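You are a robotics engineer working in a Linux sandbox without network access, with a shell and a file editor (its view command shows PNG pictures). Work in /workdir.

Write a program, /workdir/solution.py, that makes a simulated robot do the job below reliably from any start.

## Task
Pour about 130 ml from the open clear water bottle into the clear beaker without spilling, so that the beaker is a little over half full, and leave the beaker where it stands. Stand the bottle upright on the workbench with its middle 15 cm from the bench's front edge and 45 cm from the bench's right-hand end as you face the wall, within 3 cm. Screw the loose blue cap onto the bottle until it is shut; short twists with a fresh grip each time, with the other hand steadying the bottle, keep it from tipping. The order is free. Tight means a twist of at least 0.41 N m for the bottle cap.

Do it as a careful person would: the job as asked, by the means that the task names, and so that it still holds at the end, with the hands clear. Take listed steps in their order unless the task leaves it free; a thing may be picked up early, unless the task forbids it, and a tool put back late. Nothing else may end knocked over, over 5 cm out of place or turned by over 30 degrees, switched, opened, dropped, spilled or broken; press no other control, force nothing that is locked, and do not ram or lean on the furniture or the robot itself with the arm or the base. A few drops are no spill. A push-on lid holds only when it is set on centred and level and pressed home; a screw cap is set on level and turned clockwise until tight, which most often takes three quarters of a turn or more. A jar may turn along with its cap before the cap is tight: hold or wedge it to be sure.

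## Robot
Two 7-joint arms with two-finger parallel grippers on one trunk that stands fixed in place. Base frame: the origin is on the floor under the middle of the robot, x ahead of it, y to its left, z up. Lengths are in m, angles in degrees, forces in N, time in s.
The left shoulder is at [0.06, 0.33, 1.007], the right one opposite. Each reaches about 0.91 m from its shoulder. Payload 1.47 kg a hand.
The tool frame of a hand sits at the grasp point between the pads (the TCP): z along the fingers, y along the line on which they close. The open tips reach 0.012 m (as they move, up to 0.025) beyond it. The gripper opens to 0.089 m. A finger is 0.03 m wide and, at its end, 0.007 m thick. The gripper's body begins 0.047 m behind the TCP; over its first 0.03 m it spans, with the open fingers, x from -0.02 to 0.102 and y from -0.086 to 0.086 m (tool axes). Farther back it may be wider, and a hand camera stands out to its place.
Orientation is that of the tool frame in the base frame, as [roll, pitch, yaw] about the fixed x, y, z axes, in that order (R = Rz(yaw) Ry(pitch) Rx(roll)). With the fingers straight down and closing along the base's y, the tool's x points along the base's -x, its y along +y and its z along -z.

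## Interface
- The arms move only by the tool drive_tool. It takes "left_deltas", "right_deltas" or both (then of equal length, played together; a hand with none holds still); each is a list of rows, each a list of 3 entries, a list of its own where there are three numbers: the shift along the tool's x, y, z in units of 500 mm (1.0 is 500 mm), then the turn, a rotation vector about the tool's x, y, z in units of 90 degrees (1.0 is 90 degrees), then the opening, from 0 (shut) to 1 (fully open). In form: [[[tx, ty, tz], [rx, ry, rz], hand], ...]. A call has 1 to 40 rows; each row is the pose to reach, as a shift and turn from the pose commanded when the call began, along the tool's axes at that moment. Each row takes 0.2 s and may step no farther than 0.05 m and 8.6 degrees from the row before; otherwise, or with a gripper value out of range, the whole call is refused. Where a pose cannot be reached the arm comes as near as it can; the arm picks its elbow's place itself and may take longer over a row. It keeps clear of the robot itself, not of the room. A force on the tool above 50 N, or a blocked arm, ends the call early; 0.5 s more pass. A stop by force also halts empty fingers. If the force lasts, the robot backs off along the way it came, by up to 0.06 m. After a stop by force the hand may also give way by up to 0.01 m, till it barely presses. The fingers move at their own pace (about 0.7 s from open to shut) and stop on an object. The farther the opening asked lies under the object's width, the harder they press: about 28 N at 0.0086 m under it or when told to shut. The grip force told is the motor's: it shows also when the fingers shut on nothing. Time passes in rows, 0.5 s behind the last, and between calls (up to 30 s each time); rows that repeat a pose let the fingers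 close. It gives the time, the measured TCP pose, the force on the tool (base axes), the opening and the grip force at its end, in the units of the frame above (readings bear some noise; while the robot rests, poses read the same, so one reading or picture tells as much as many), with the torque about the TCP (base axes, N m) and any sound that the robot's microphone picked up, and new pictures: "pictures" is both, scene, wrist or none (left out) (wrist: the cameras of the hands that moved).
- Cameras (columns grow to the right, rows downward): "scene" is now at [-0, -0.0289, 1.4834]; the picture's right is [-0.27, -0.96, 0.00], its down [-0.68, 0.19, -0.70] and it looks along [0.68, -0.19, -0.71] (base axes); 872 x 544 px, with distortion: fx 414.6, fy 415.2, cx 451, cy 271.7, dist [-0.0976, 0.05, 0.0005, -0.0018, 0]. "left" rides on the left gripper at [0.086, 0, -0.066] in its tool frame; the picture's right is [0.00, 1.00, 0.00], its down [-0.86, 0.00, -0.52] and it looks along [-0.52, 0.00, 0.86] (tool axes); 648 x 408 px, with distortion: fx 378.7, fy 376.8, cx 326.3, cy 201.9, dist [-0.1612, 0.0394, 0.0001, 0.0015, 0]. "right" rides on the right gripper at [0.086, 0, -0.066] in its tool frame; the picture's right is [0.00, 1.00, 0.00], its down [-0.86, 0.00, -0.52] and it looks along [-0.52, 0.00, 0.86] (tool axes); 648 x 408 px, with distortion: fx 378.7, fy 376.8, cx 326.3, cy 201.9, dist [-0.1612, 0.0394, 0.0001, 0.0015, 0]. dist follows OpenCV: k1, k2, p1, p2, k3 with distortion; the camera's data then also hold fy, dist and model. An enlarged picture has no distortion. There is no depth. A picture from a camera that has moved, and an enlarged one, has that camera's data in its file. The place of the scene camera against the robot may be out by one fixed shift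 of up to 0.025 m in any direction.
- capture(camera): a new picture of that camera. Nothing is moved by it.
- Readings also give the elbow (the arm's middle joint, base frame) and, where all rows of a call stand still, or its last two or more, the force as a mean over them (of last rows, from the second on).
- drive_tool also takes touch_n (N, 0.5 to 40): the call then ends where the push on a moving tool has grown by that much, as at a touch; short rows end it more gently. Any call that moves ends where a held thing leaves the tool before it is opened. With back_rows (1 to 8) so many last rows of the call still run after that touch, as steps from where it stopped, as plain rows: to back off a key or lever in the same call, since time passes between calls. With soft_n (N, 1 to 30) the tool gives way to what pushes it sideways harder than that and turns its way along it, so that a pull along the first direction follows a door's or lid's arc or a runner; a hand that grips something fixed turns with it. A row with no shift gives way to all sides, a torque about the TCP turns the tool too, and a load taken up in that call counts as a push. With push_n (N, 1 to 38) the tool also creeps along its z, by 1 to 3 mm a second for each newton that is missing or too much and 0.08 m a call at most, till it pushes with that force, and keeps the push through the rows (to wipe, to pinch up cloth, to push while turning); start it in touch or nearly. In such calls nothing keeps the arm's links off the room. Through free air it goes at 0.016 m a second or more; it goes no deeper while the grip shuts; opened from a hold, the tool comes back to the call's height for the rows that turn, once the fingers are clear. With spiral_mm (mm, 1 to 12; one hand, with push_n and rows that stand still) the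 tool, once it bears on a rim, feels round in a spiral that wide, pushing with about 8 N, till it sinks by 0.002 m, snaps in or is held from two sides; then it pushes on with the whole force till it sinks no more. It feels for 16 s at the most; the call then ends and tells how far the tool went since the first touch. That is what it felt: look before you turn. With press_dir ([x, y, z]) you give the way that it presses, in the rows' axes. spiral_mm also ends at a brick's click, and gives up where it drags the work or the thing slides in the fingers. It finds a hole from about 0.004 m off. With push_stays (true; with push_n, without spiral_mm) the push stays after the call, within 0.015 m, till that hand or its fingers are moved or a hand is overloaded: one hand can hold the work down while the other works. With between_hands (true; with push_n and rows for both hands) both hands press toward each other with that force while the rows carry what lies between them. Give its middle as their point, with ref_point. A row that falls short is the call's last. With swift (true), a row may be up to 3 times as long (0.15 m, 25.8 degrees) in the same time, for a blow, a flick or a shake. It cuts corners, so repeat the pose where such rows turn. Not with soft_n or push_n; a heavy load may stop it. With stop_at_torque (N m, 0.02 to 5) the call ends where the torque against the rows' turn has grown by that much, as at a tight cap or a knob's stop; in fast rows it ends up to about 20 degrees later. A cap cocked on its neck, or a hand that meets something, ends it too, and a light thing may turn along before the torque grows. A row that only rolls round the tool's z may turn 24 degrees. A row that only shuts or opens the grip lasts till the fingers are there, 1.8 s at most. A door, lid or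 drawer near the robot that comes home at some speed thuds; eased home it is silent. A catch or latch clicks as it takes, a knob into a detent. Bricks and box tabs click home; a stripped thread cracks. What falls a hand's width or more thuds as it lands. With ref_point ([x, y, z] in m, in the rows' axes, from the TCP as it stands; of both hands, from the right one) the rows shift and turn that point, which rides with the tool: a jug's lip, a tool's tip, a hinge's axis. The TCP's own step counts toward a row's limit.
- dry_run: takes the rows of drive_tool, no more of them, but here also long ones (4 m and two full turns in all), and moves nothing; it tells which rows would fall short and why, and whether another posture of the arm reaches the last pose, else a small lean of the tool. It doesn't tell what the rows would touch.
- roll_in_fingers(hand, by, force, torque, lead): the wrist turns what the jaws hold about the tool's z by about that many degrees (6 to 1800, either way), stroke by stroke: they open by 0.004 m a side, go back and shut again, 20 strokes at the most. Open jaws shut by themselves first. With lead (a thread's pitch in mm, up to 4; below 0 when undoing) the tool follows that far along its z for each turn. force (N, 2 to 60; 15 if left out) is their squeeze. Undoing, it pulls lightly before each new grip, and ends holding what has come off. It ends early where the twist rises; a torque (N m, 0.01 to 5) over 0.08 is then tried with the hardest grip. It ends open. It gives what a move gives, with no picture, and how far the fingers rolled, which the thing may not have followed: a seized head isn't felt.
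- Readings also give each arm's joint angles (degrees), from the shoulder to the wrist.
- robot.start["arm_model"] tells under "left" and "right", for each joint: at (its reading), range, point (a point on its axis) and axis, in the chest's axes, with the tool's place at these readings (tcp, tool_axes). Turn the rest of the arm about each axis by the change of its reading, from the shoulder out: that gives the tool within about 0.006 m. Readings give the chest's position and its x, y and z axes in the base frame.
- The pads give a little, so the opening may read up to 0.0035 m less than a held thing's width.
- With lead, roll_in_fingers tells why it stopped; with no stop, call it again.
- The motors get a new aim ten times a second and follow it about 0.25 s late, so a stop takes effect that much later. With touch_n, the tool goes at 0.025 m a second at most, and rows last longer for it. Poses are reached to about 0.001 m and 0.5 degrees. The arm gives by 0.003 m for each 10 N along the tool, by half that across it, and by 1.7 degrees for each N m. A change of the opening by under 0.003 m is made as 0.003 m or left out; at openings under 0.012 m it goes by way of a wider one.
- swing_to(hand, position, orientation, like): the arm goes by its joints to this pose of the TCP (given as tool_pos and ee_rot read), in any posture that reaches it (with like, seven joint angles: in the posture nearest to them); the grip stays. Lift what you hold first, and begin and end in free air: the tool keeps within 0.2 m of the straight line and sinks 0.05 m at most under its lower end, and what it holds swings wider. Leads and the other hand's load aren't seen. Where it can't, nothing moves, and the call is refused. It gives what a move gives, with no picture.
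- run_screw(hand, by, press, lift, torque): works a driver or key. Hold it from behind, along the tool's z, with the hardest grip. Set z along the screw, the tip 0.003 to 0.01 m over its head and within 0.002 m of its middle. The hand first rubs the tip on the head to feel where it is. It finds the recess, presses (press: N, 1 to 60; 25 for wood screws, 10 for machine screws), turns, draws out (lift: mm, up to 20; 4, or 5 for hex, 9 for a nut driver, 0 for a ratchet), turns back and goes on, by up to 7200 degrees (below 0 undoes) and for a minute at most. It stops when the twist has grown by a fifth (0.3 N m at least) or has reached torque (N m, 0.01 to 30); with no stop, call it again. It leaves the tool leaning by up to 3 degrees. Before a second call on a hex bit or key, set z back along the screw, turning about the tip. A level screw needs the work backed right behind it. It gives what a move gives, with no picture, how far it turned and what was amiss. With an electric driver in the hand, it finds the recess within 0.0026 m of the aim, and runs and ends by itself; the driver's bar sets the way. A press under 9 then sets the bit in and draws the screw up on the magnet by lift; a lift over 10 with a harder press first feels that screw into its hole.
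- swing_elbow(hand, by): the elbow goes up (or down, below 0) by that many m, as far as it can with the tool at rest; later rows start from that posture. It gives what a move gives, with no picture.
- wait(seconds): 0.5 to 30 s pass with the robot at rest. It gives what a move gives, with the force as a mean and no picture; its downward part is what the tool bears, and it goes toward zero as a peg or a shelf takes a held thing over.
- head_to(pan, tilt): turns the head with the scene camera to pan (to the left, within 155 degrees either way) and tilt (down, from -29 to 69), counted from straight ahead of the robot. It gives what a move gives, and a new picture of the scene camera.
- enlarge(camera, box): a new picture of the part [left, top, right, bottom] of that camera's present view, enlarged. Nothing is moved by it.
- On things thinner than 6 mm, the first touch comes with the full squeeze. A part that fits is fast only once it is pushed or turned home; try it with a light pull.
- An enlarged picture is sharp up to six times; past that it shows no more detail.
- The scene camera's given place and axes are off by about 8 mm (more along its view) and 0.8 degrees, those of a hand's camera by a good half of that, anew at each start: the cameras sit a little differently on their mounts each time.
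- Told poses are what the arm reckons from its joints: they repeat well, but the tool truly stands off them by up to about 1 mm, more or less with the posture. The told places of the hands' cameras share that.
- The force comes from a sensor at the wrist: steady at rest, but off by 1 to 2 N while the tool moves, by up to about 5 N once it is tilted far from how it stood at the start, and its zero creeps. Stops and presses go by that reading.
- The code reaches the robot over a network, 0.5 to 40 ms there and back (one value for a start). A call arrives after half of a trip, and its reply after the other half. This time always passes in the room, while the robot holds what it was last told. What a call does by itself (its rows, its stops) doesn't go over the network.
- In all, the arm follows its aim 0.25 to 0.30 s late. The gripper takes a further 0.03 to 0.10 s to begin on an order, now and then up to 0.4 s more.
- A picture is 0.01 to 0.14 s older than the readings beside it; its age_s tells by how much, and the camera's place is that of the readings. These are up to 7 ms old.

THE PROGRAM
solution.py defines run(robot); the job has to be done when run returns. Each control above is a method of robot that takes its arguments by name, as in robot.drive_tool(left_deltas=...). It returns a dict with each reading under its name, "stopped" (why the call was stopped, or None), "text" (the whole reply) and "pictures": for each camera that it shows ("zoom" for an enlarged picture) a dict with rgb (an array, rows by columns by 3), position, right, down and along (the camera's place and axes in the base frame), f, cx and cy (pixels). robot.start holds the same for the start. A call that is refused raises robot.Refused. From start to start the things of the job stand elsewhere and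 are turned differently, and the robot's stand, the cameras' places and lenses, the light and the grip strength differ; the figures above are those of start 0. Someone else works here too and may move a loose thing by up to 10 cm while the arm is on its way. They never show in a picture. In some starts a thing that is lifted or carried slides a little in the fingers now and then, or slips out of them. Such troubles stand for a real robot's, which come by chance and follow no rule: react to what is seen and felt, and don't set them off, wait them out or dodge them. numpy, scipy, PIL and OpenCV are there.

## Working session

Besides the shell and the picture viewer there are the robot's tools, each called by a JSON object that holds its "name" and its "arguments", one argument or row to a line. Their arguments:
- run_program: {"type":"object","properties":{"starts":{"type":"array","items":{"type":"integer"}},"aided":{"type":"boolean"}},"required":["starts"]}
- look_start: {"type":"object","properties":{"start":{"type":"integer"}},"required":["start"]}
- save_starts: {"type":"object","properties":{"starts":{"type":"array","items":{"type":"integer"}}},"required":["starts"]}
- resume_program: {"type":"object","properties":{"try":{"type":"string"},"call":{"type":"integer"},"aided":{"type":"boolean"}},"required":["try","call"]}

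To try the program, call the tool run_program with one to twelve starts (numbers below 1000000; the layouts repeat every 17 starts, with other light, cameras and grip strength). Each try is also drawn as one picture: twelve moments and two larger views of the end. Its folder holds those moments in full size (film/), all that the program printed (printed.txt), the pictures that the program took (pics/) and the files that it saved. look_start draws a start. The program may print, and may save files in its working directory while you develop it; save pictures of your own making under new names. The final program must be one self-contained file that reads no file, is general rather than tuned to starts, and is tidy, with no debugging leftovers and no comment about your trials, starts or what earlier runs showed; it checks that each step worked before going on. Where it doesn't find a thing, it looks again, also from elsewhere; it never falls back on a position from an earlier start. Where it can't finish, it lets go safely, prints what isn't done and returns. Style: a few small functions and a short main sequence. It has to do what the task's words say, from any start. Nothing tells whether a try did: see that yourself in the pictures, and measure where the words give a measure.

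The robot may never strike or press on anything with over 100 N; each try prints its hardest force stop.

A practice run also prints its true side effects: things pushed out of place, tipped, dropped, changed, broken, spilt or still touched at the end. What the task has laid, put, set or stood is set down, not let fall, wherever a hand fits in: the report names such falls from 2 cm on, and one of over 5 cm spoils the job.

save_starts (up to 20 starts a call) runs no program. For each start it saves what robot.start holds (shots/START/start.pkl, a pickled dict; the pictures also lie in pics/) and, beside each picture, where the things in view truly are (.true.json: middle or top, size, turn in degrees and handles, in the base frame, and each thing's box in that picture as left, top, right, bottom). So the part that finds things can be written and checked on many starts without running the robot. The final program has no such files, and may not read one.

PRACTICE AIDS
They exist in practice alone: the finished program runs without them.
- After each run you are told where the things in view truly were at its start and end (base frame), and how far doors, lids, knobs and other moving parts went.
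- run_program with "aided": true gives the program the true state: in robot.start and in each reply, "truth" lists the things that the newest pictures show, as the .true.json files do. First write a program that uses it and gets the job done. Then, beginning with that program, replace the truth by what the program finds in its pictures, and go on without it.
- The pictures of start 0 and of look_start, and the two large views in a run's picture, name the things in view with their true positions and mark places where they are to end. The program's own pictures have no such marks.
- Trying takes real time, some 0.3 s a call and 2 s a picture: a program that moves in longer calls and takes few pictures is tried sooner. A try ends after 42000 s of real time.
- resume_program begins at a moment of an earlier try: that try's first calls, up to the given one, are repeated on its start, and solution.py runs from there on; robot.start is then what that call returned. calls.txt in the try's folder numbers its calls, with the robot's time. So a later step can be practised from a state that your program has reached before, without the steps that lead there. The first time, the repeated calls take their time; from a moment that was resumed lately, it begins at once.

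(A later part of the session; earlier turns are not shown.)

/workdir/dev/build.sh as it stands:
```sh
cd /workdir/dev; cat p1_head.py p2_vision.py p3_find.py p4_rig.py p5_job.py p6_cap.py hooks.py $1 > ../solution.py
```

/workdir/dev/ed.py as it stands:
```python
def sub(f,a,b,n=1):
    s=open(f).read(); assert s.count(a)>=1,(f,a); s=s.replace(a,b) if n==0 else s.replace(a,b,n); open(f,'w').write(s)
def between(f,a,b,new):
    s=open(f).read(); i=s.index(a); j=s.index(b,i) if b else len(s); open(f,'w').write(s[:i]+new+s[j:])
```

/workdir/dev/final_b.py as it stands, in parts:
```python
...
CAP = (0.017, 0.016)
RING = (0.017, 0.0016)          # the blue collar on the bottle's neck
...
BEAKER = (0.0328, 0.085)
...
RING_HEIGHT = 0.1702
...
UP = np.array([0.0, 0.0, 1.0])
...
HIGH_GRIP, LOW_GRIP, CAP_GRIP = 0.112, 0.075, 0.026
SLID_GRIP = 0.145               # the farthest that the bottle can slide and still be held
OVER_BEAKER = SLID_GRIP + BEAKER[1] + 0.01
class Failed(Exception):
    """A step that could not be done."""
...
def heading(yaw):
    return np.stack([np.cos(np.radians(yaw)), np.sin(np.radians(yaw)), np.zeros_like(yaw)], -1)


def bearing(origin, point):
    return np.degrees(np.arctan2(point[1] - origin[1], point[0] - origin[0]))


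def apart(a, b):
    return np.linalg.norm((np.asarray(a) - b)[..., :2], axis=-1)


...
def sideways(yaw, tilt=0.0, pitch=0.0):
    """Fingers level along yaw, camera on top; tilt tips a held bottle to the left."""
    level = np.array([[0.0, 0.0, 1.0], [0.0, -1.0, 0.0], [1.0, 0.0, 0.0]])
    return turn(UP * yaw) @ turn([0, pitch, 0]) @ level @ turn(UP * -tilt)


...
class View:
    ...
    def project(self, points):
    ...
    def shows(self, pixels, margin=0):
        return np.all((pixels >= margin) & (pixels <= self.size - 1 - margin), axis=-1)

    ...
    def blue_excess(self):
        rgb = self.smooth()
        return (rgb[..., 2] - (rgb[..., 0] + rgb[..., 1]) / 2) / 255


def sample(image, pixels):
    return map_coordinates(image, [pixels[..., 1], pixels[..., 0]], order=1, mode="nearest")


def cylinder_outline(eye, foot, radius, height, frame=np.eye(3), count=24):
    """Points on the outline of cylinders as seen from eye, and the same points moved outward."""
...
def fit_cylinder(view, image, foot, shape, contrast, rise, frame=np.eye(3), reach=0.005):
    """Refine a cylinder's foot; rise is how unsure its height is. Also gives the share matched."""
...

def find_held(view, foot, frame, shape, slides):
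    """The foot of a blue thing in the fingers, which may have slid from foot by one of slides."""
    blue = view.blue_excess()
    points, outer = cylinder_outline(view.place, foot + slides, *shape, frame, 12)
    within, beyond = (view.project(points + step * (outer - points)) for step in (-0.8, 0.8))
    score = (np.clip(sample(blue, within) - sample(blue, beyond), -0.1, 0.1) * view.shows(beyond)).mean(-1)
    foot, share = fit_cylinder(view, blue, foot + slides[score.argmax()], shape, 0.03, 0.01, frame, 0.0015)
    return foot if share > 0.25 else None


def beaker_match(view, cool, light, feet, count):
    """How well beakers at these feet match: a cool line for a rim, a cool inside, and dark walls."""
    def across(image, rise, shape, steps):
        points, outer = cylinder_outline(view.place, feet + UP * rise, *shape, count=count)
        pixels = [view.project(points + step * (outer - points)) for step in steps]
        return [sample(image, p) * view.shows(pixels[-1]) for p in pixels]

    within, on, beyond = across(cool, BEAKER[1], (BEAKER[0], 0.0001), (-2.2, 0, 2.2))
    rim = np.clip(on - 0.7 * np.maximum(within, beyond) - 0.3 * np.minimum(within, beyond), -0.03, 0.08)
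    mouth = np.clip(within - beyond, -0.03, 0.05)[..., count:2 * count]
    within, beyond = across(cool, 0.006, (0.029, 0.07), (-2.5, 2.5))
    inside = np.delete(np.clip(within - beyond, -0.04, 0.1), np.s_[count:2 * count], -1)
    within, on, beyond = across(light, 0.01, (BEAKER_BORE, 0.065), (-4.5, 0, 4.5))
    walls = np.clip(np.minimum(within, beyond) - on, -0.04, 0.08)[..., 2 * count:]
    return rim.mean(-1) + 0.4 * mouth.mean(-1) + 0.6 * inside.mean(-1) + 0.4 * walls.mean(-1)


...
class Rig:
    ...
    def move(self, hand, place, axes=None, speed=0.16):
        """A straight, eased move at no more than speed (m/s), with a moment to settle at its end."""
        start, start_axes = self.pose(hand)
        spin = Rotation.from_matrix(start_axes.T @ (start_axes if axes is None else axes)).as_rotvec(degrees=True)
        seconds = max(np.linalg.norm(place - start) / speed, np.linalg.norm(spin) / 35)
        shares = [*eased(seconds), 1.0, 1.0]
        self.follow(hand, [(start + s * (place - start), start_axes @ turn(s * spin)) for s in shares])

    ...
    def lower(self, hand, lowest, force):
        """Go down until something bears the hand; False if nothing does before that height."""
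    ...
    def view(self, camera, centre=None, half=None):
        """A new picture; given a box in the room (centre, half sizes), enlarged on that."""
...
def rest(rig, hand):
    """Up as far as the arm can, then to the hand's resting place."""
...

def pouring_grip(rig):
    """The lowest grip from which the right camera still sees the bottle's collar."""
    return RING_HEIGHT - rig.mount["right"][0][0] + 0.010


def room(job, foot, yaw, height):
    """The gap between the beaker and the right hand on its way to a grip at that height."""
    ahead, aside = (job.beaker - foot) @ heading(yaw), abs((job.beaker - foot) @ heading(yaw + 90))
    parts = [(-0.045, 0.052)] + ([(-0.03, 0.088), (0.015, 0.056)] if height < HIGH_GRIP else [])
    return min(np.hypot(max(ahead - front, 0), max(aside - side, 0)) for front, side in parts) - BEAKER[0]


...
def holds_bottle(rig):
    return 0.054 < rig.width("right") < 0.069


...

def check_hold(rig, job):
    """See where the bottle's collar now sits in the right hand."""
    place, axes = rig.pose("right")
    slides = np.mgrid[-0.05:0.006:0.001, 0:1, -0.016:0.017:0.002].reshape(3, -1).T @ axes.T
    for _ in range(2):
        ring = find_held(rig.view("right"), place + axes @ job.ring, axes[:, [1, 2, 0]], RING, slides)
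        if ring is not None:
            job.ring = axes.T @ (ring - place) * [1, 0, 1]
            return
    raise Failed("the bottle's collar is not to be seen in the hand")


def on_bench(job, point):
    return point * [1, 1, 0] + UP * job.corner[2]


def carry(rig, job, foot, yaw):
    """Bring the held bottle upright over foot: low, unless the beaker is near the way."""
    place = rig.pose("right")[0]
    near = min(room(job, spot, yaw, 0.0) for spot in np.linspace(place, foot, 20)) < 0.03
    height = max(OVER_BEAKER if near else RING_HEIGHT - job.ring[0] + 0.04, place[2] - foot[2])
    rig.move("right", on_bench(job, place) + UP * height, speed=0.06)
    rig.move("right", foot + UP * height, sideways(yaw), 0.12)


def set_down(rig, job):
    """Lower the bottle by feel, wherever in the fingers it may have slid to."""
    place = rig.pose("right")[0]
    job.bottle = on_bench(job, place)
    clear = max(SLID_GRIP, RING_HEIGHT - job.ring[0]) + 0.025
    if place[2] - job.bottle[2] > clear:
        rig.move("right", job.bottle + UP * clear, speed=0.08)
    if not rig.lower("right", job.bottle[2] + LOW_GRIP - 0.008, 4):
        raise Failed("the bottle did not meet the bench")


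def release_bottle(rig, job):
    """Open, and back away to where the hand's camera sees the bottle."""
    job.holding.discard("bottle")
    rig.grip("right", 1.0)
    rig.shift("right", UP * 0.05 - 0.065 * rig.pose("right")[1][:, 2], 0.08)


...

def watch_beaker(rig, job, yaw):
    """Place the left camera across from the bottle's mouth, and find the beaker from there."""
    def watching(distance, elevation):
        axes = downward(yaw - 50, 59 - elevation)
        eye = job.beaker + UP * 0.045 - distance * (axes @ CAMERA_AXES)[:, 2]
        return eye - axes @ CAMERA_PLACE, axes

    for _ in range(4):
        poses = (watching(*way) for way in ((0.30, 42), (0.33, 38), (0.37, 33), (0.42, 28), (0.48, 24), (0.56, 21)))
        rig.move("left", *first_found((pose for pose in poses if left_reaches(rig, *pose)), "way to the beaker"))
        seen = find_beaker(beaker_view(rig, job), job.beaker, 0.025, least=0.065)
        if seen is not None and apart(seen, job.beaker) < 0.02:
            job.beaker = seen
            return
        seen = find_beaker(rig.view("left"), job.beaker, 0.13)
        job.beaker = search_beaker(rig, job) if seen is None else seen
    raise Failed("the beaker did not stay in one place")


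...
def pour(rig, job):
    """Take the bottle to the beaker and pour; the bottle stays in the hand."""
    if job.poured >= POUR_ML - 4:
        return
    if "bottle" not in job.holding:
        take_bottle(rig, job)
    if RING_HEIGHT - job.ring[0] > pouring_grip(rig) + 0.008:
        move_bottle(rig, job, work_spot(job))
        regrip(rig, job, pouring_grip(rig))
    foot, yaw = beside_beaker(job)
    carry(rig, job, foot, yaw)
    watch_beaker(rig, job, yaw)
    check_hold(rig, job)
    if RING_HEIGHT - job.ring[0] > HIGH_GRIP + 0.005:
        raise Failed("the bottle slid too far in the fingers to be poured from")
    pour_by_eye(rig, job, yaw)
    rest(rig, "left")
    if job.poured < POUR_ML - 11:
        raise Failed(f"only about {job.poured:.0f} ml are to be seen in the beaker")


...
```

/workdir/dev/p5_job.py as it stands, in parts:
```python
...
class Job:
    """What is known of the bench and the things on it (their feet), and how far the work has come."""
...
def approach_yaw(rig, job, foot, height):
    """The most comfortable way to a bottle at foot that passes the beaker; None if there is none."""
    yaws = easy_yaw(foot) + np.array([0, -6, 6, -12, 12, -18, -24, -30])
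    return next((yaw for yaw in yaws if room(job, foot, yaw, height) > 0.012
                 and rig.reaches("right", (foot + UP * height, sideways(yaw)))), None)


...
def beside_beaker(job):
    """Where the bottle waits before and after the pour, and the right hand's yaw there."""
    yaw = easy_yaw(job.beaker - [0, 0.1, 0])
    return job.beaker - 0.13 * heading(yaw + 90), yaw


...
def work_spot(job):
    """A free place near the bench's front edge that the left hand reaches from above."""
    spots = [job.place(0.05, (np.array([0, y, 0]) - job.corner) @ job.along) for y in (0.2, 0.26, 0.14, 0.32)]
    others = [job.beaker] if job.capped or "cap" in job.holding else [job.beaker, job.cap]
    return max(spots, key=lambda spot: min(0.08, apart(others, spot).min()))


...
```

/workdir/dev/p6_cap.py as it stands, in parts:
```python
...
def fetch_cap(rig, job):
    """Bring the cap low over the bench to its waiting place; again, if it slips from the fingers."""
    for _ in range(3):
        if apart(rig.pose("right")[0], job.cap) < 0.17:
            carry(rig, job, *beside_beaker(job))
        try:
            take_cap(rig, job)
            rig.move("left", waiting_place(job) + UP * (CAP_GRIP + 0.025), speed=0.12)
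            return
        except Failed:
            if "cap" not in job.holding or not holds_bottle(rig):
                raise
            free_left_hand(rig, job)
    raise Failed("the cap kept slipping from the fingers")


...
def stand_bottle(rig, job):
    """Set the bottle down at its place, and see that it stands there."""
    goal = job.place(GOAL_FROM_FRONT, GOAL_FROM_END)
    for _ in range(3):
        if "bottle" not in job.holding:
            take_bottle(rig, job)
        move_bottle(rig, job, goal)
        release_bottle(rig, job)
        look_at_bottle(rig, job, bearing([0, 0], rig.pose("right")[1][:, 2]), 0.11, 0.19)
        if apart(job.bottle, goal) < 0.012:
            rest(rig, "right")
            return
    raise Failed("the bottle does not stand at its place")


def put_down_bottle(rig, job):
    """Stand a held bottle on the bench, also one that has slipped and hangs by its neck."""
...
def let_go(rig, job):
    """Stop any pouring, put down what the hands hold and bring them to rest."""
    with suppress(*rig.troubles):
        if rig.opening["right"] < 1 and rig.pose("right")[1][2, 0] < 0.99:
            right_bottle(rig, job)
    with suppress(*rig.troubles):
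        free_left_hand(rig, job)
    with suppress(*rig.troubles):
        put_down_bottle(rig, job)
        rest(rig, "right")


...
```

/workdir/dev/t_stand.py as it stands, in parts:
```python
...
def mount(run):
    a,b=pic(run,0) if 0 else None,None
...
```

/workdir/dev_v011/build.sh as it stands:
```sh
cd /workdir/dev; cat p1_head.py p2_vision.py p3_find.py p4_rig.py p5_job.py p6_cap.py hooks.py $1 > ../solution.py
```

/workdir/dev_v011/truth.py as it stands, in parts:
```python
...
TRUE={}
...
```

View /workdir/runs/027_start20432/film.png

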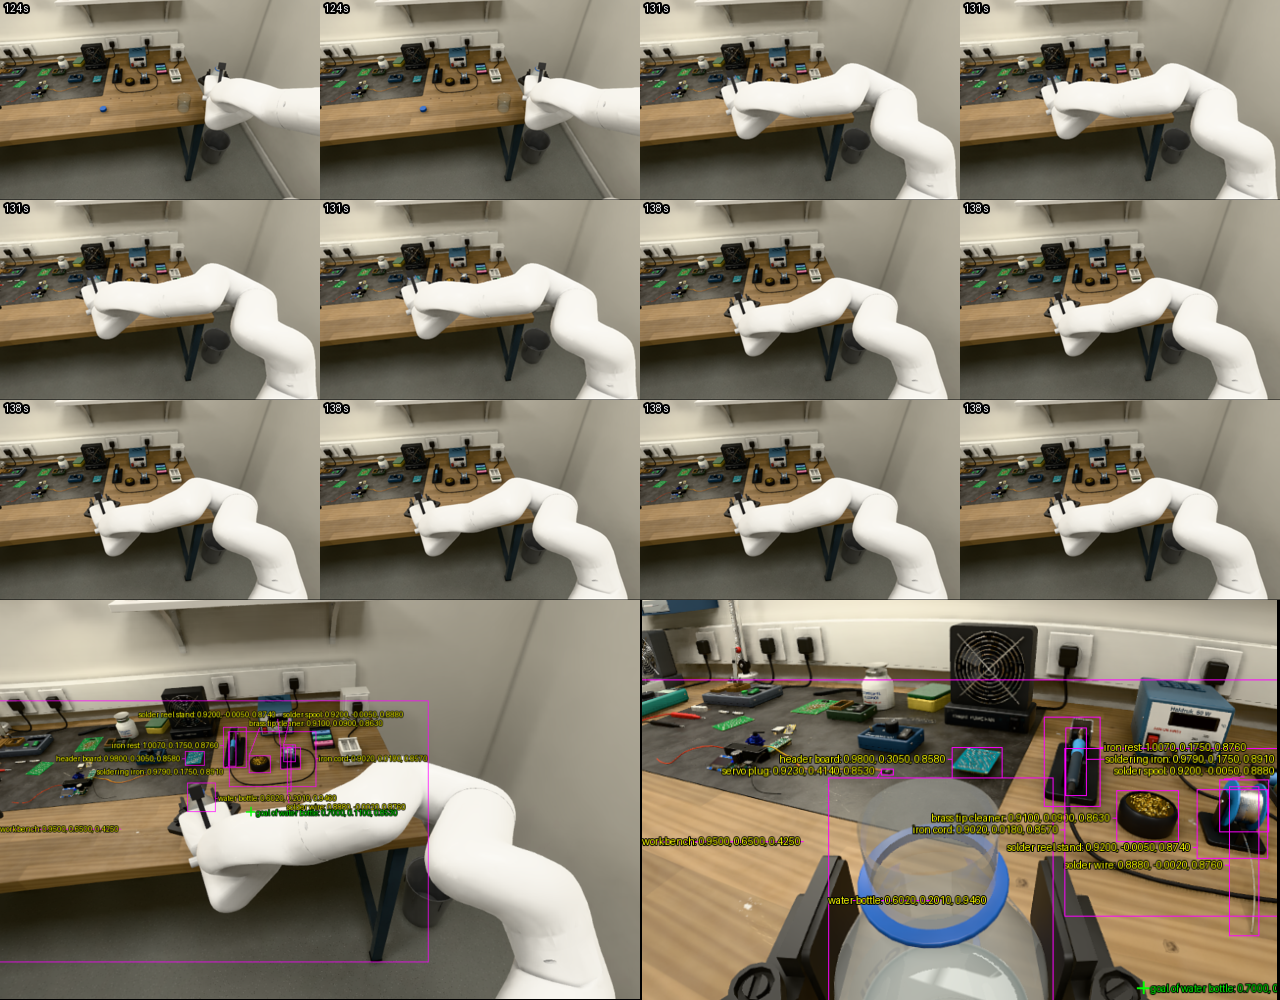

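```bash
cd /workdir/dev; cat p[0-9]_*.py | md5sum; mkdir -p old24; cp p[0-9]_*.py old24/; python - <<'EOF'
from ed import *
between('p3_find.py','def find_held(','def beaker_match','''def find_held(view, foot, frame, shape, slides, least=0.0):
    """The foot of a blue thing in the fingers, which may have slid from foot by one of slides."""
    blue = view.blue_excess()
    points, outer = cylinder_outline(view.place, foot + slides, *shape, frame, 12)
    within, beyond = (view.project(points + step * (outer - points)) for step in (-0.8, 0.8))
    score = (np.clip(sample(blue, within) - sample(blue, beyond), -0.1, 0.1) * view.shows(beyond)).mean(-1)
    if score.max() < least:
        return None
    foot, share = fit_cylinder(view, blue, foot + slides[score.argmax()], shape, 0.03, 0.01, frame, 0.0015)
    return foot if share > 0.25 else None


''')
between('p5_job.py','def pouring_grip(','def room(','''def pouring_grip(rig):
    """A grip far below the bottle's shoulder, with the collar just above the right camera's view."""
    return max(LOW_GRIP, RING_HEIGHT - rig.mount["right"][0][0] - 0.006)


''')
between('p5_job.py','def check_hold(','def on_bench(','''def check_hold(rig, job):
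    """See how far the bottle has slid in the right hand: its collar then sinks into view."""
    place, axes = rig.pose("right")
    slides = np.mgrid[-0.07:0.006:0.001, 0:1, -0.016:0.017:0.002].reshape(3, -1).T @ axes.T
    ring = find_held(rig.view("right"), place + axes @ job.ring, axes[:, [1, 2, 0]], RING, slides, 0.05)
    if ring is not None:
        job.ring = axes.T @ (ring - place) * [1, 0, 1]
    if not holds_bottle(rig) or grip_height(job) > HIGH_GRIP + 0.008:
        raise Failed("the bottle slid too far in the fingers to be poured from")


def grip_height(job):
    return RING_HEIGHT - job.ring[0]


''')
between('p5_job.py','def carry(','def release_bottle(','''def carry(rig, job, foot, yaw):
    """Bring the held bottle upright over foot: just off the bench, unless the way closes in on the beaker."""
    place, axes = rig.pose("right")
    low = grip_height(job) + CAP[1] + 0.006
    way = zip(np.linspace(place, foot, 20), np.linspace(bearing([0, 0], axes[:, 2]), yaw, 20))
    gaps = np.array([[room(job, *pose, grip_height(job) + 0.002), apart(pose[0], job.beaker) - 2 * BEAKER[0]]
                     for pose in way])
    near = np.any(gaps < np.minimum(0.03, gaps[0] - 0.002))
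    height = max(OVER_BEAKER if near else low, place[2] - foot[2])
    rig.move("right", on_bench(job, place) + UP * height, speed=0.06)
    rig.move("right", foot + UP * height, sideways(yaw), 0.12)


def set_down(rig, job):
    """Lower the bottle by feel, wherever in the fingers it may have slid to."""
    place = rig.pose("right")[0]
    job.bottle = on_bench(job, place)
    clear = max(SLID_GRIP, grip_height(job)) + 0.025
    if place[2] - job.bottle[2] > clear:
        rig.move("right", job.bottle + UP * clear, speed=0.08)
    if not rig.lower("right", job.bottle[2] + LOW_GRIP - 0.008, 4):
        raise Failed("the bottle did not meet the bench")


''')
sub('p5_job.py','''    if RING_HEIGHT - job.ring[0] > pouring_grip(rig) + 0.008:''','''    if grip_height(job) > pouring_grip(rig) + 0.008:''')
sub('p5_job.py','''    watch_beaker(rig, job, yaw)
    check_hold(rig, job)
    if RING_HEIGHT - job.ring[0] > HIGH_GRIP + 0.005:
        raise Failed("the bottle slid too far in the fingers to be poured from")
''','''    check_hold(rig, job)
    watch_beaker(rig, job, yaw)
    check_hold(rig, job)
''')
sub('p6_cap.py','''    with suppress(*rig.troubles):
        put_down_bottle(rig, job)
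        rest(rig, "right")
''','''    for _ in range(3):
        with suppress(*rig.troubles):
            put_down_bottle(rig, job)
            rest(rig, "right")
            return
''')
sub('p6_cap.py','apart(job.bottle, goal) < 0.012','apart(job.bottle, goal) < 0.018')
EOF
cat p[0-9]_*.py > /tmp/new.py; diff final_b.py /tmp/new.py | head -150; python - <<'EOF'
import json,glob
f=sorted(glob.glob('/workdir/shots/0/pics/*.true.json'))[-1]; print(open(f).read()[:700]); print(sorted(int(d.split('/')[-1]) for d in glob.glob('/workdir/shots/*')))
EOF
cat truth.py | head -30
```

```text
0ca9a7a3840db36834cf30eabd4477d6  -
325c325
< def find_held(view, foot, frame, shape, slides):
---
> def find_held(view, foot, frame, shape, slides, least=0.0):
330a331,332
>     if score.max() < least:
>         return None
692,693c694,695
<     """The lowest grip from which the right camera still sees the bottle's collar."""
<     return RING_HEIGHT - rig.mount["right"][0][0] + 0.010
---
>     """A grip far below the bottle's shoulder, with the collar just above the right camera's view."""
>     return max(LOW_GRIP, RING_HEIGHT - rig.mount["right"][0][0] - 0.006)
764c766
<     """See where the bottle's collar now sits in the right hand."""
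---
>     """See how far the bottle has slid in the right hand: its collar then sinks into view."""
766,772c768,777
<     slides = np.mgrid[-0.05:0.006:0.001, 0:1, -0.016:0.017:0.002].reshape(3, -1).T @ axes.T
<     for _ in range(2):
<         ring = find_held(rig.view("right"), place + axes @ job.ring, axes[:, [1, 2, 0]], RING, slides)
<         if ring is not None:
<             job.ring = axes.T @ (ring - place) * [1, 0, 1]
<             return
<     raise Failed("the bottle's collar is not to be seen in the hand")
---
>     slides = np.mgrid[-0.07:0.006:0.001, 0:1, -0.016:0.017:0.002].reshape(3, -1).T @ axes.T
>     ring = find_held(rig.view("right"), place + axes @ job.ring, axes[:, [1, 2, 0]], RING, slides, 0.05)
>     if ring is not None:
>         job.ring = axes.T @ (ring - place) * [1, 0, 1]
>     if not holds_bottle(rig) or grip_height(job) > HIGH_GRIP + 0.008:
>         raise Failed("the bottle slid too far in the fingers to be poured from")
> 
> 
> def grip_height(job):
>     return RING_HEIGHT - job.ring[0]
780,783c785,792
<     """Bring the held bottle upright over foot: low, unless the beaker is near the way."""
<     place = rig.pose("right")[0]
<     near = min(room(job, spot, yaw, 0.0) for spot in np.linspace(place, foot, 20)) < 0.03
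<     height = max(OVER_BEAKER if near else RING_HEIGHT - job.ring[0] + 0.04, place[2] - foot[2])
---
>     """Bring the held bottle upright over foot: just off the bench, unless the way closes in on the beaker."""
>     place, axes = rig.pose("right")
>     low = grip_height(job) + CAP[1] + 0.006
>     way = zip(np.linspace(place, foot, 20), np.linspace(bearing([0, 0], axes[:, 2]), yaw, 20))
>     gaps = np.array([[room(job, *pose, grip_height(job) + 0.002), apart(pose[0], job.beaker) - 2 * BEAKER[0]]
>                      for pose in way])
>     near = np.any(gaps < np.minimum(0.03, gaps[0] - 0.002))
>     height = max(OVER_BEAKER if near else low, place[2] - foot[2])
792c801
<     clear = max(SLID_GRIP, RING_HEIGHT - job.ring[0]) + 0.025
---
>     clear = max(SLID_GRIP, grip_height(job)) + 0.025
907c916
<     if RING_HEIGHT - job.ring[0] > pouring_grip(rig) + 0.008:
---
>     if grip_height(job) > pouring_grip(rig) + 0.008:
911a921
>     check_hold(rig, job)
914,915d923
<     if RING_HEIGHT - job.ring[0] > HIGH_GRIP + 0.005:
<         raise Failed("the bottle slid too far in the fingers to be poured from")
1131c1139
<         if apart(job.bottle, goal) < 0.012:
---
>         if apart(job.bottle, goal) < 0.018:
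1160,1162c1168,1172
<     with suppress(*rig.troubles):
<         put_down_bottle(rig, job)
<         rest(rig, "right")
---
>     for _ in range(3):
>         with suppress(*rig.troubles):
>             put_down_bottle(rig, job)
>             rest(rig, "right")
>             return
{"time_s": 0.0, "things": [{"name": "water bottle", "centre": [0.599, 0.051, 0.944], "size": [0.066, 0.066, 0.188], "yaw": 29.0, "tilt": 0, "foot_top_z": [0.85, 1.038], "box": [298, 216, 348, 305]}, {"name": "beaker", "centre": [0.607, -0.21, 0.893], "size": [0.068, 0.066, 0.085], "yaw": 145.0, "tilt": 0, "foot_top_z": [0.85, 0.935], "box": [436, 226, 471, 277]}, {"name": "workbench", "centre": [0.95, 0.7, 0.425], "size": [1.98, 0.8, 0.85], "yaw": -90.0, "tilt": 0, "foot_top_z": [0.0, 0.85], "box": [-3, 125, 496, 435]}]}
[0, 1, 2, 3, 4, 5, 6, 7, 8, 9, 10, 11, 12, 13, 14, 15, 16]
import json,glob,numpy as np
TRUE={}
for s in range(17):
    o={}
    for f in glob.glob(f'/workdir/shots/{s}/pics/*.true.json'):
        for x in json.load(open(f))['things']:
            n=x['name']; c=np.array([*x['centre'][:2],.85]) if 'centre' in x else None
            if n=='beaker': o['beaker']=c
            elif n=='water bottle': o['bottle']=c
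            elif n=='workbench': o['corner']=c-[.4,.99,0]
            elif 'cap' in n: o['cap']=c
    TRUE[s]=o
if __name__=='__main__':
    for s,o in TRUE.items(): print(s,{k:tuple(float(x) for x in v[:2].round(3)) for k,v in o.items()})
```

```bash
cd /workdir/dev; python - <<'EOF'
from ed import *
sub('p5_job.py','''    gaps = np.array([[room(job, *pose, grip_height(job) + 0.002), apart(pose[0], job.beaker) - 2 * BEAKER[0]]
                     for pose in way])
''','''    gaps = np.array([[room(job, spot, angle, low), apart(spot, job.beaker) - 2 * BEAKER[0]] for spot, angle in way])
''')
EOF
cat p[0-9]_*.py > newsol.py; cat > t_way.py <<'EOF'
import numpy as np, newsol as S
from truth import TRUE
class R:
    mount={'right':(S.CAMERA_PLACE,)}
    def reaches(self,*a): return True
    def pose(self,h): return self.p
    def move(self,h,p,a=None,speed=0): self.p=(p,self.p[1] if a is None else a); self.log.append(p[2]-.85)
for s,o in TRUE.items():
    j=S.Job(); j.corner=o['corner']; j.along=np.array([0,1.,0]); j.bottle=o['bottle']; j.beaker=o['beaker']; j.cap=o.get('cap',np.array([.7,.3,.85]))
    r=R(); r.log=[]
    yaw,h=next((y,h) for y,h in ((S.approach_yaw(r,j,j.bottle,h),h) for h in (S.pouring_grip(r),S.HIGH_GRIP)) if y is not None)
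    r.p=(j.bottle+S.UP*h,S.sideways(yaw)); j.ring=np.array([S.RING_HEIGHT-h,0,0]); t=''
    def gaps(a,ya,b,yb):
        w=list(zip(np.linspace(a,b,6),np.linspace(ya,yb,6)))
        return ' '.join('(%.0f,%.0f)'%(1000*(j.beaker-p)@S.heading(y),1000*(j.beaker-p)@S.heading(y+90)) for p,y in w)
    ws=S.work_spot(j); yw=S.approach_yaw(r,j,ws,S.LOW_GRIP)
    if h==S.HIGH_GRIP:
        S.carry(r,j,ws,yw); t='to work %.3f '%r.log[-1]+gaps(j.bottle,yaw,ws,yw); h=S.pouring_grip(r); j.ring[0]=S.RING_HEIGHT-h; r.p=(ws+S.UP*h,r.p[1])
    S.carry(r,j,*S.beside_beaker(j)); a=r.log[-1]
    S.carry(r,j,ws,yw); b=r.log[-1]
    j.ring[0]=S.RING_HEIGHT-S.LOW_GRIP; r.p=(ws+S.UP*S.LOW_GRIP,r.p[1]); g=j.place(.15,.45); S.carry(r,j,g,S.approach_yaw(r,j,g,S.LOW_GRIP))
    print(s,'front %.3f yaw %.0f'%((j.bottle-j.corner)[0],yaw),'beside %.3f back %.3f goal %.3f'%(a,b,r.log[-1]),t)
EOF
python t_way.py
```

```text
0 front 0.049 yaw 10 beside 0.240 back 0.240 goal 0.097 
1 front 0.093 yaw 3 beside 0.240 back 0.240 goal 0.097 
2 front 0.132 yaw -20 beside 0.240 back 0.240 goal 0.097 
3 front 0.062 yaw 4 beside 0.240 back 0.240 goal 0.097 
4 front 0.037 yaw 5 beside 0.240 back 0.240 goal 0.097 
5 front 0.176 yaw -0 beside 0.240 back 0.240 goal 0.097 to work 0.134 (4,-96) (18,-147) (23,-201) (21,-256) (9,-311) (-10,-366)
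6 front 0.123 yaw 6 beside 0.240 back 0.240 goal 0.097 
7 front 0.169 yaw -24 beside 0.240 back 0.240 goal 0.097 
8 front 0.161 yaw -17 beside 0.240 back 0.240 goal 0.240 to work 0.134 (-88,-103) (-75,-111) (-65,-123) (-60,-140) (-60,-159) (-67,-180)
9 front 0.048 yaw 9 beside 0.240 back 0.240 goal 0.097 
10 front 0.077 yaw 9 beside 0.240 back 0.240 goal 0.097 
11 front 0.098 yaw 1 beside 0.240 back 0.240 goal 0.097 
12 front 0.042 yaw 1 beside 0.240 back 0.240 goal 0.097 
13 front 0.063 yaw 3 beside 0.240 back 0.240 goal 0.097 
14 front 0.112 yaw -22 beside 0.240 back 0.240 goal 0.097 
15 front 0.178 yaw 2 beside 0.240 back 0.240 goal 0.097 
16 front 0.113 yaw 9 beside 0.240 back 0.240 goal 0.097 
```

```bash
cd /workdir/dev; python - <<'EOF'
from ed import *
sub('p5_job.py','np.minimum(0.03, gaps[0] - 0.002)','np.minimum(0.015, gaps[0] - 0.002)')
EOF
cat p[0-9]_*.py > newsol.py; python t_way.py | cut -c1-75 | sed -n 6,9p; sh build.sh; python -m pyflakes newsol.py 2>&1 | head; awk 'length>120' newsol.py
```

```text
5 front 0.176 yaw -0 beside 0.240 back 0.240 goal 0.097 to work 0.134 (4,-9
6 front 0.123 yaw 6 beside 0.240 back 0.240 goal 0.097 
7 front 0.169 yaw -24 beside 0.240 back 0.240 goal 0.097 
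8 front 0.161 yaw -17 beside 0.240 back 0.240 goal 0.097 to work 0.134 (-88
python3.13: No module named pyflakes
```

{"name": "run_program", "arguments": {
  "starts": [20432,3964,51022,8771,110,58]
}}

```text
start 20432: the program ran to its end; ended at 802 s after 591 calls; force stops 0; side effects: none; picture: runs/030_start20432/film.png
truly, at the start (base frame, m): water bottle middle [0.728, 0.005, 0.944], turned 170.0 degrees; beaker middle [0.633, -0.193, 0.893], turned 178.0 degrees; workbench middle [0.95, 0.65, 0.425], turned -90.0 degrees
truly, at the end (base frame, m): water bottle middle [0.603, 0.202, 0.944], turned -176.0 degrees; beaker middle [0.641, -0.18, 0.893], turned 171.0 degrees; workbench middle [0.95, 0.65, 0.425], turned -90.0 degrees
truly, parts that move: solder spool turns from 0 (shut) to 360 (open) degrees: -0 at the start, -0 to -0 on the way, -0 at the end; temperature dial turns from -100 (shut) to 100 (open) degrees: 0 at the start, 0 to 0 on the way, 0 at the end; right bay's plus spring slides from 0 (shut) to 2 (open) mm: -0 at the start, -0 to -0 on the way, -0 at the end; servo tester switch turns from -12 (shut) to 12 (open) degrees: -12 at the start, -12 to -12 on the way, -12 at the end
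Stopped, as only about 87 ml are to be seen in the beaker. Not done: pouring the water, capping the bottle, standing the bottle at its place.

start 3964: the program ran to its end; ended at 422 s after 232 calls; force stops 0; side effects: none; picture: runs/030_start3964/film.png
truly, at the start (base frame, m): water bottle middle [0.612, -0.022, 0.944], turned -17.0 degrees; beaker middle [0.608, -0.163, 0.893], turned -117.0 degrees; workbench middle [0.95, 0.6, 0.425], turned -90.0 degrees
truly, at the end (base frame, m): water bottle middle [0.716, 0.061, 0.944], turned -8.0 degrees; beaker middle [0.608, -0.163, 0.893], turned -117.0 degrees; workbench middle [0.95, 0.6, 0.425], turned -90.0 degrees
truly, parts that move: solder spool turns from 0 (shut) to 360 (open) degrees: -0 at the start, -0 to -0 on the way, -0 at the end; left bay's plus spring slides from 0 (shut) to 2 (open) mm: -0 at the start, -0 to -0 on the way, -0 at the end; right bay's plus spring slides from 0 (shut) to 2 (open) mm: -0 at the start, -0 to -0 on the way, -0 at the end; servo tester switch turns from -12 (shut) to 12 (open) degrees: -12 at the start, -12 to -12 on the way, -12 at the end; servo tester dial turns from -90 (shut) to 90 (open) degrees: 0 at the start, 0 to 0 on the way, 0 at the end; encoder knob turns from 0 (shut) to 360 (open) degrees: 0 at the start, 0 to 0 on the way, 0 at the end; station switch turns from -12 (shut) to 12 (open) degrees: -12 at the start, -12 to -12 on the way, -12 at the end
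Done: about 133 ml poured, the cap tight and the bottle at its place.

start 51022: the program ran to its end; ended at 280 s after 178 calls; force stops 0; side effects: none; picture: runs/030_start51022/film.png
truly, at the start (base frame, m): water bottle middle [0.676, -0.047, 0.944], turned 179.0 degrees; beaker middle [0.679, -0.143, 0.893], turned -105.0 degrees; workbench middle [0.9, 0.65, 0.425], turned -90.0 degrees
truly, at the end (base frame, m): water bottle middle [0.651, 0.111, 0.944], turned 177.0 degrees; beaker middle [0.679, -0.143, 0.893], turned -105.0 degrees; workbench middle [0.9, 0.65, 0.425], turned -90.0 degrees; bottle cap middle [0.651, 0.111, 1.034], turned -67.0 degrees
truly, parts that move: solder spool turns from 0 (shut) to 360 (open) degrees: -0 at the start, -0 to -0 on the way, -0 at the end; left bay's plus spring slides from 0 (shut) to 2 (open) mm: -0 at the start, -0 to -0 on the way, -0 at the end; right bay's plus spring slides from 0 (shut) to 2 (open) mm: -0 at the start, -0 to -0 on the way, -0 at the end; temperature dial turns from -100 (shut) to 100 (open) degrees: 0 at the start, 0 to 0 on the way, 0 at the end; servo tester switch turns from -12 (shut) to 12 (open) degrees: -12 at the start, -12 to -12 on the way, -12 at the end; encoder knob turns from 0 (shut) to 360 (open) degrees: 0 at the start, 0 to 0 on the way, 0 at the end; station switch turns from -12 (shut) to 12 (open) degrees: -12 at the start, -12 to -12 on the way, -12 at the end
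Done: about 130 ml poured, the cap tight and the bottle at its place.

start 8771: the program ran to its end; ended at 218 s after 138 calls; force stops 0; side effects: none; picture: runs/030_start8771/film.png
truly, at the start (base frame, m): water bottle middle [0.663, 0.074, 0.944], turned -43.0 degrees; beaker middle [0.633, -0.19, 0.893], turned -120.0 degrees; workbench middle [0.95, 0.7, 0.425], turned -90.0 degrees
truly, at the end (base frame, m): water bottle middle [0.696, 0.163, 0.944], turned -32.0 degrees; beaker middle [0.633, -0.19, 0.893], turned -120.0 degrees; workbench middle [0.95, 0.7, 0.425], turned -90.0 degrees; bottle cap middle [0.696, 0.163, 1.034], turned -41.0 degrees
truly, parts that move: solder spool turns from 0 (shut) to 360 (open) degrees: -0 at the start, -0 to -0 on the way, -0 at the end; left bay's plus spring slides from 0 (shut) to 2 (open) mm: -0 at the start, -0 to -0 on the way, -0 at the end; right bay's plus spring slides from 0 (shut) to 2 (open) mm: -0 at the start, -0 to -0 on the way, -0 at the end; servo tester switch turns from -12 (shut) to 12 (open) degrees: -12 at the start, -12 to -12 on the way, -12 at the end; servo tester dial turns from -90 (shut) to 90 (open) degrees: 0 at the start, 0 to 0 on the way, 0 at the end; encoder knob turns from 0 (shut) to 360 (open) degrees: 0 at the start, 0 to 0 on the way, 0 at the end; station switch turns from -12 (shut) to 12 (open) degrees: -12 at the start, -12 to -12 on the way, -12 at the end; temperature dial turns from -100 (shut) to 100 (open) degrees: 0 at the start, 0 to 0 on the way, 0 at the end
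Done: about 130 ml poured, the cap tight and the bottle at its place.

start 110: the program ran to its end; ended at 227 s after 147 calls; force stops 0; side effects: none; picture: runs/030_start110/film.png
truly, at the start (base frame, m): water bottle middle [0.711, 0.081, 0.944], turned -55.0 degrees; beaker middle [0.597, 0.008, 0.893], turned -131.0 degrees; workbench middle [0.95, 0.7, 0.425], turned -90.0 degrees
truly, at the end (base frame, m): water bottle middle [0.703, 0.161, 0.944], turned -38.0 degrees; beaker middle [0.597, 0.008, 0.893], turned -131.0 degrees; workbench middle [0.95, 0.7, 0.425], turned -90.0 degrees; bottle cap middle [0.703, 0.161, 1.034], turned -44.0 degrees
truly, parts that move: solder spool turns from 0 (shut) to 360 (open) degrees: -0 at the start, -0 to -0 on the way, -0 at the end; temperature dial turns from -100 (shut) to 100 (open) degrees: 0 at the start, 0 to 0 on the way, 0 at the end; station switch turns from -12 (shut) to 12 (open) degrees: -12 at the start, -12 to -12 on the way, -12 at the end; servo tester switch turns from -12 (shut) to 12 (open) degrees: -12 at the start, -12 to -12 on the way, -12 at the end; servo tester dial turns from -90 (shut) to 90 (open) degrees: 0 at the start, 0 to 0 on the way, 0 at the end; encoder knob turns from 0 (shut) to 360 (open) degrees: 0 at the start, 0 to 0 on the way, 0 at the end
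Done: about 131 ml poured, the cap tight and the bottle at its place.

start 58: the program ran to its end; ended at 213 s after 135 calls; force stops 0; side effects: none; picture: runs/030_start58/film.png
truly, at the start (base frame, m): water bottle middle [0.769, 0.007, 0.944], turned 25.0 degrees; beaker middle [0.7, -0.11, 0.893], turned 121.0 degrees; workbench middle [1.0, 0.7, 0.425], turned -90.0 degrees
truly, at the end (base frame, m): water bottle middle [0.752, 0.163, 0.944], turned 56.0 degrees; beaker middle [0.7, -0.11, 0.893], turned 121.0 degrees; workbench middle [1.0, 0.7, 0.425], turned -90.0 degrees; bottle cap middle [0.752, 0.163, 1.034], turned -38.0 degrees
truly, parts that move: solder spool turns from 0 (shut) to 360 (open) degrees: -0 at the start, -0 to -0 on the way, -0 at the end; temperature dial turns from -100 (shut) to 100 (open) degrees: 0 at the start, 0 to 0 on the way, 0 at the end; right bay's plus spring slides from 0 (shut) to 2 (open) mm: -0 at the start, -0 to -0 on the way, -0 at the end; left bay's plus spring slides from 0 (shut) to 2 (open) mm: -0 at the start, -0 to -0 on the way, -0 at the end; servo tester switch turns from -12 (shut) to 12 (open) degrees: -12 at the start, -12 to -12 on the way, -12 at the end; servo tester dial turns from -90 (shut) to 90 (open) degrees: 0 at the start, 0 to 0 on the way, 0 at the end; encoder knob turns from 0 (shut) to 360 (open) degrees: 0 at the start, 0 to 0 on the way, 0 at the end; station switch turns from -12 (shut) to 12 (open) degrees: -12 at the start, -12 to -12 on the way, -12 at the end
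Done: about 128 ml poured, the cap tight and the bottle at its place.
```

```bash
cd /workdir/runs; grep -v "read_beaker\|find_corner\|fit_mount" 030_start20432/log.txt | cut -c1-170 | tr -s ' ' | head -95
```

```text
#2 find_bottle [722.6 0.2 843.8] 
#3 find_beaker [ 620.4 -196.3 850. ] 
#4 find_cap ([692.2 228.2 833.7] [ 0. 0. 1000.]) 
#6 find_bottle [729.4 5.9 850.4] 
#6 find_beaker None 
#7 find_bottle [729.2 6. 850.5] 
#7 find_beaker None 
#7 take_bottle None t31.8 [729.5 5.9 925.3] q[29, 40, 7, 98, -141, 58, 151] g0.0611
#7 carry None t42.6 [ 582. -313.7 1090.1] q[14, -17, -1, 145, -132, 50, 144] g0.0611
#8 check_hold None [95.2 0. 0. ] tilt 0.0 t42.6 [ 582. -313.7 1090.1] q[14, -17, -1, 145, -132, 50, 144] g0.0611
#9 find_beaker [ 631.9 -192.9 850. ] 
#9 watch_beaker None t48.8 [ 590. -77.7 1056.1] q[17, 31, 26, 68, -4, 70, 148] g0.0888
#10 check_hold None [95.2 0. 0. ] tilt 0.0 t48.8 [ 582.2 -313.6 1089.8] q[14, -17, -1, 145, -132, 50, 144] g0.0611
#11 check_hold None [95.2 0. 0. ] tilt 55.9 t52.6 [ 595.8 -287.3 969.1] q[15, 4, 5, 145, -134, 68, 103] g0.0611
#12 check_hold None [95.2 0. 0. ] tilt 71.1 t54.4 [ 591.3 -296.5 946.2] q[15, 7, 4, 146, -136, 70, 91] g0.0607
#14 check_hold None [95.2 0. 0. ] tilt 72.2 t55.8 [ 591.1 -297.5 947.5] q[15, 7, 4, 147, -137, 71, 90] g0.0607
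#15 beaker_stands True 
pour tilt 72.20 level None poured 0.0
#16 check_hold None [95.2 0. 0. ] tilt 73.9 t57.3 [ 591.3 -297.4 947.2] q[15, 7, 4, 147, -137, 70, 88] g0.0607
#17 beaker_stands True 
pour tilt 73.90 level None poured 0.0
#18 check_hold None [95.2 0. 0. ] tilt 75.2 t58.7 [ 591.2 -297.9 947.8] q[15, 7, 4, 147, -137, 71, 87] g0.0607
#19 beaker_stands True 
pour tilt 75.20 level None poured 0.0
#20 check_hold None [95.2 0. 0. ] tilt 76.5 t60.2 [ 591.2 -298.2 947.8] q[15, 7, 4, 146, -136, 70, 85] g0.0607
#21 beaker_stands True 
pour tilt 76.50 level None poured 0.0
#22 check_hold None [95.2 0. 0. ] tilt 78.0 t61.7 [ 590.8 -298.7 949.6] q[15, 6, 4, 147, -137, 70, 84] g0.0607
#23 beaker_stands True 
pour tilt 78.00 level None poured 0.0
#24 check_hold None [95.2 0. 0. ] tilt 79.5 t63.1 [ 591. -298.7 951.8] q[15, 6, 4, 147, -137, 70, 82] g0.0607
#25 beaker_stands True 
pour tilt 79.50 level None poured 0.0
#26 check_hold None [95.2 0. 0. ] tilt 81.0 t64.6 [ 589.7 -298.5 951. ] q[15, 6, 4, 147, -137, 70, 81] g0.0607
#27 beaker_stands True 
pour tilt 81.00 level None poured 0.0
#28 check_hold None [95.2 0. 0. ] tilt 82.1 t66.1 [ 591.8 -299.8 955. ] q[15, 5, 3, 147, -137, 69, 79] g0.0607
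pour tilt 82.10 level 96.68475936762724 poured 0.0
#30 check_hold None [95.2 0. 0. ] tilt 82.1 t67.5 [ 590.9 -298.6 954.2] q[15, 6, 4, 147, -137, 69, 79] g0.0607
#31 beaker_stands True 
pour tilt 82.10 level None poured 96.7
#32 check_hold None [95.2 0. 0. ] tilt 82.6 t69.0 [ 589.9 -298.7 954.1] q[15, 5, 4, 147, -137, 70, 79] g0.0607
#33 beaker_stands True 
pour tilt 82.60 level None poured 96.7
#34 check_hold None [95.2 0. 0. ] tilt 82.7 t70.5 [ 590.7 -299. 955.3] q[15, 5, 4, 147, -136, 69, 78] g0.0607
#35 beaker_stands True 
pour tilt 82.70 level None poured 96.7
#36 check_hold None [95.2 0. 0. ] tilt 83.1 t71.9 [ 590.8 -299. 954.5] q[15, 6, 3, 147, -137, 70, 78] g0.0607
#37 beaker_stands True 
pour tilt 83.10 level None poured 96.7
#38 check_hold None [95.2 0. 0. ] tilt 82.6 t73.4 [ 590.9 -299. 954.9] q[15, 5, 3, 147, -137, 69, 79] g0.0607
#39 beaker_stands True 
pour tilt 82.60 level None poured 96.7
#40 check_hold None [95.2 0. 0. ] tilt 83.2 t74.9 [ 590.8 -298.8 954.9] q[15, 5, 3, 147, -137, 69, 78] g0.0607
#41 beaker_stands True 
pour tilt 83.20 level None poured 96.7
#42 check_hold None [95.2 0. 0. ] tilt 83.0 t76.3 [ 590.6 -298.7 955.2] q[15, 6, 4, 147, -136, 70, 78] g0.0607
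#43 beaker_stands True 
pour tilt 83.00 level None poured 96.7
#44 check_hold None [95.2 0. 0. ] tilt 83.6 t77.8 [ 590.5 -298.8 955.7] q[15, 5, 3, 147, -137, 69, 77] g0.0607
#45 beaker_stands True 
pour tilt 83.60 level None poured 96.7
#46 check_hold None [95.2 0. 0. ] tilt 83.5 t79.3 [ 590.5 -298.8 956.2] q[15, 5, 3, 147, -137, 70, 78] g0.0607
#47 beaker_stands True 
pour tilt 83.50 level None poured 96.7
#48 check_hold None [95.2 0. 0. ] tilt 83.6 t80.7 [ 590.4 -299.2 956.3] q[15, 5, 4, 147, -136, 69, 77] g0.0607
#49 beaker_stands True 
pour tilt 83.60 level None poured 96.7
#50 check_hold None [95.2 0. 0. ] tilt 84.1 t82.2 [ 590.3 -299.5 955.7] q[15, 5, 3, 147, -137, 69, 77] g0.0607
#51 beaker_stands True 
pour tilt 84.10 level None poured 96.7
#52 check_hold None [95.2 0. 0. ] tilt 84.1 t83.6 [ 591.6 -298.5 956.6] q[15, 5, 3, 147, -137, 69, 77] g0.0607
#53 beaker_stands True 
pour tilt 84.10 level None poured 96.7
#54 check_hold None [95.2 0. 0. ] tilt 84.0 t85.1 [ 590.1 -299.2 956.3] q[15, 5, 4, 147, -136, 70, 77] g0.0607
#55 beaker_stands True 
pour tilt 84.00 level None poured 96.7
#56 check_hold None [95.2 0. 0. ] tilt 84.1 t86.5 [ 590.6 -298.8 957.2] q[15, 5, 3, 147, -137, 69, 77] g0.0607
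#57 beaker_stands True 
pour tilt 84.10 level None poured 96.7
#58 check_hold None [95.2 0. 0. ] tilt 84.6 t88.0 [ 590.7 -298.9 957.1] q[15, 5, 3, 147, -137, 69, 76] g0.0607
#59 beaker_stands True 
pour tilt 84.60 level None poured 96.7
#60 check_hold None [95.2 0. 0. ] tilt 84.6 t89.4 [ 590.7 -298.9 957.1] q[15, 5, 3, 147, -137, 69, 76] g0.0607
#61 beaker_stands True 
pour tilt 84.60 level None poured 96.7
#62 beaker_stands True 
pour tilt 0.10 level None poured 96.7
ATTEMPT FAILED pour Failed('only about 97 ml are to be seen in the beaker')
#62 carry None t114.2 [ 599.2 201.8 1091.5] q[37, 27, 18, 94, -132, 46, 133] g0.0604
 STOP drive_tool 123.3 stopped in row 31 (right hand): the force on the tool changed by as much as was asked; the commanded pose now lies on the row's line, as far alon
 STOP drive_tool 124.3 stopped in row 3 (right hand): the force on the tool changed by as much as was asked; the commanded pose now lies on the row's line, as far along
#62 set_down None t124.3 [599.5 202.4 932.6] q[39, 42, 17, 96, -143, 60, 147] g0.0604
#63 find_bottle [599.5 202.8 851.8] 
#63 find_beaker None 
```

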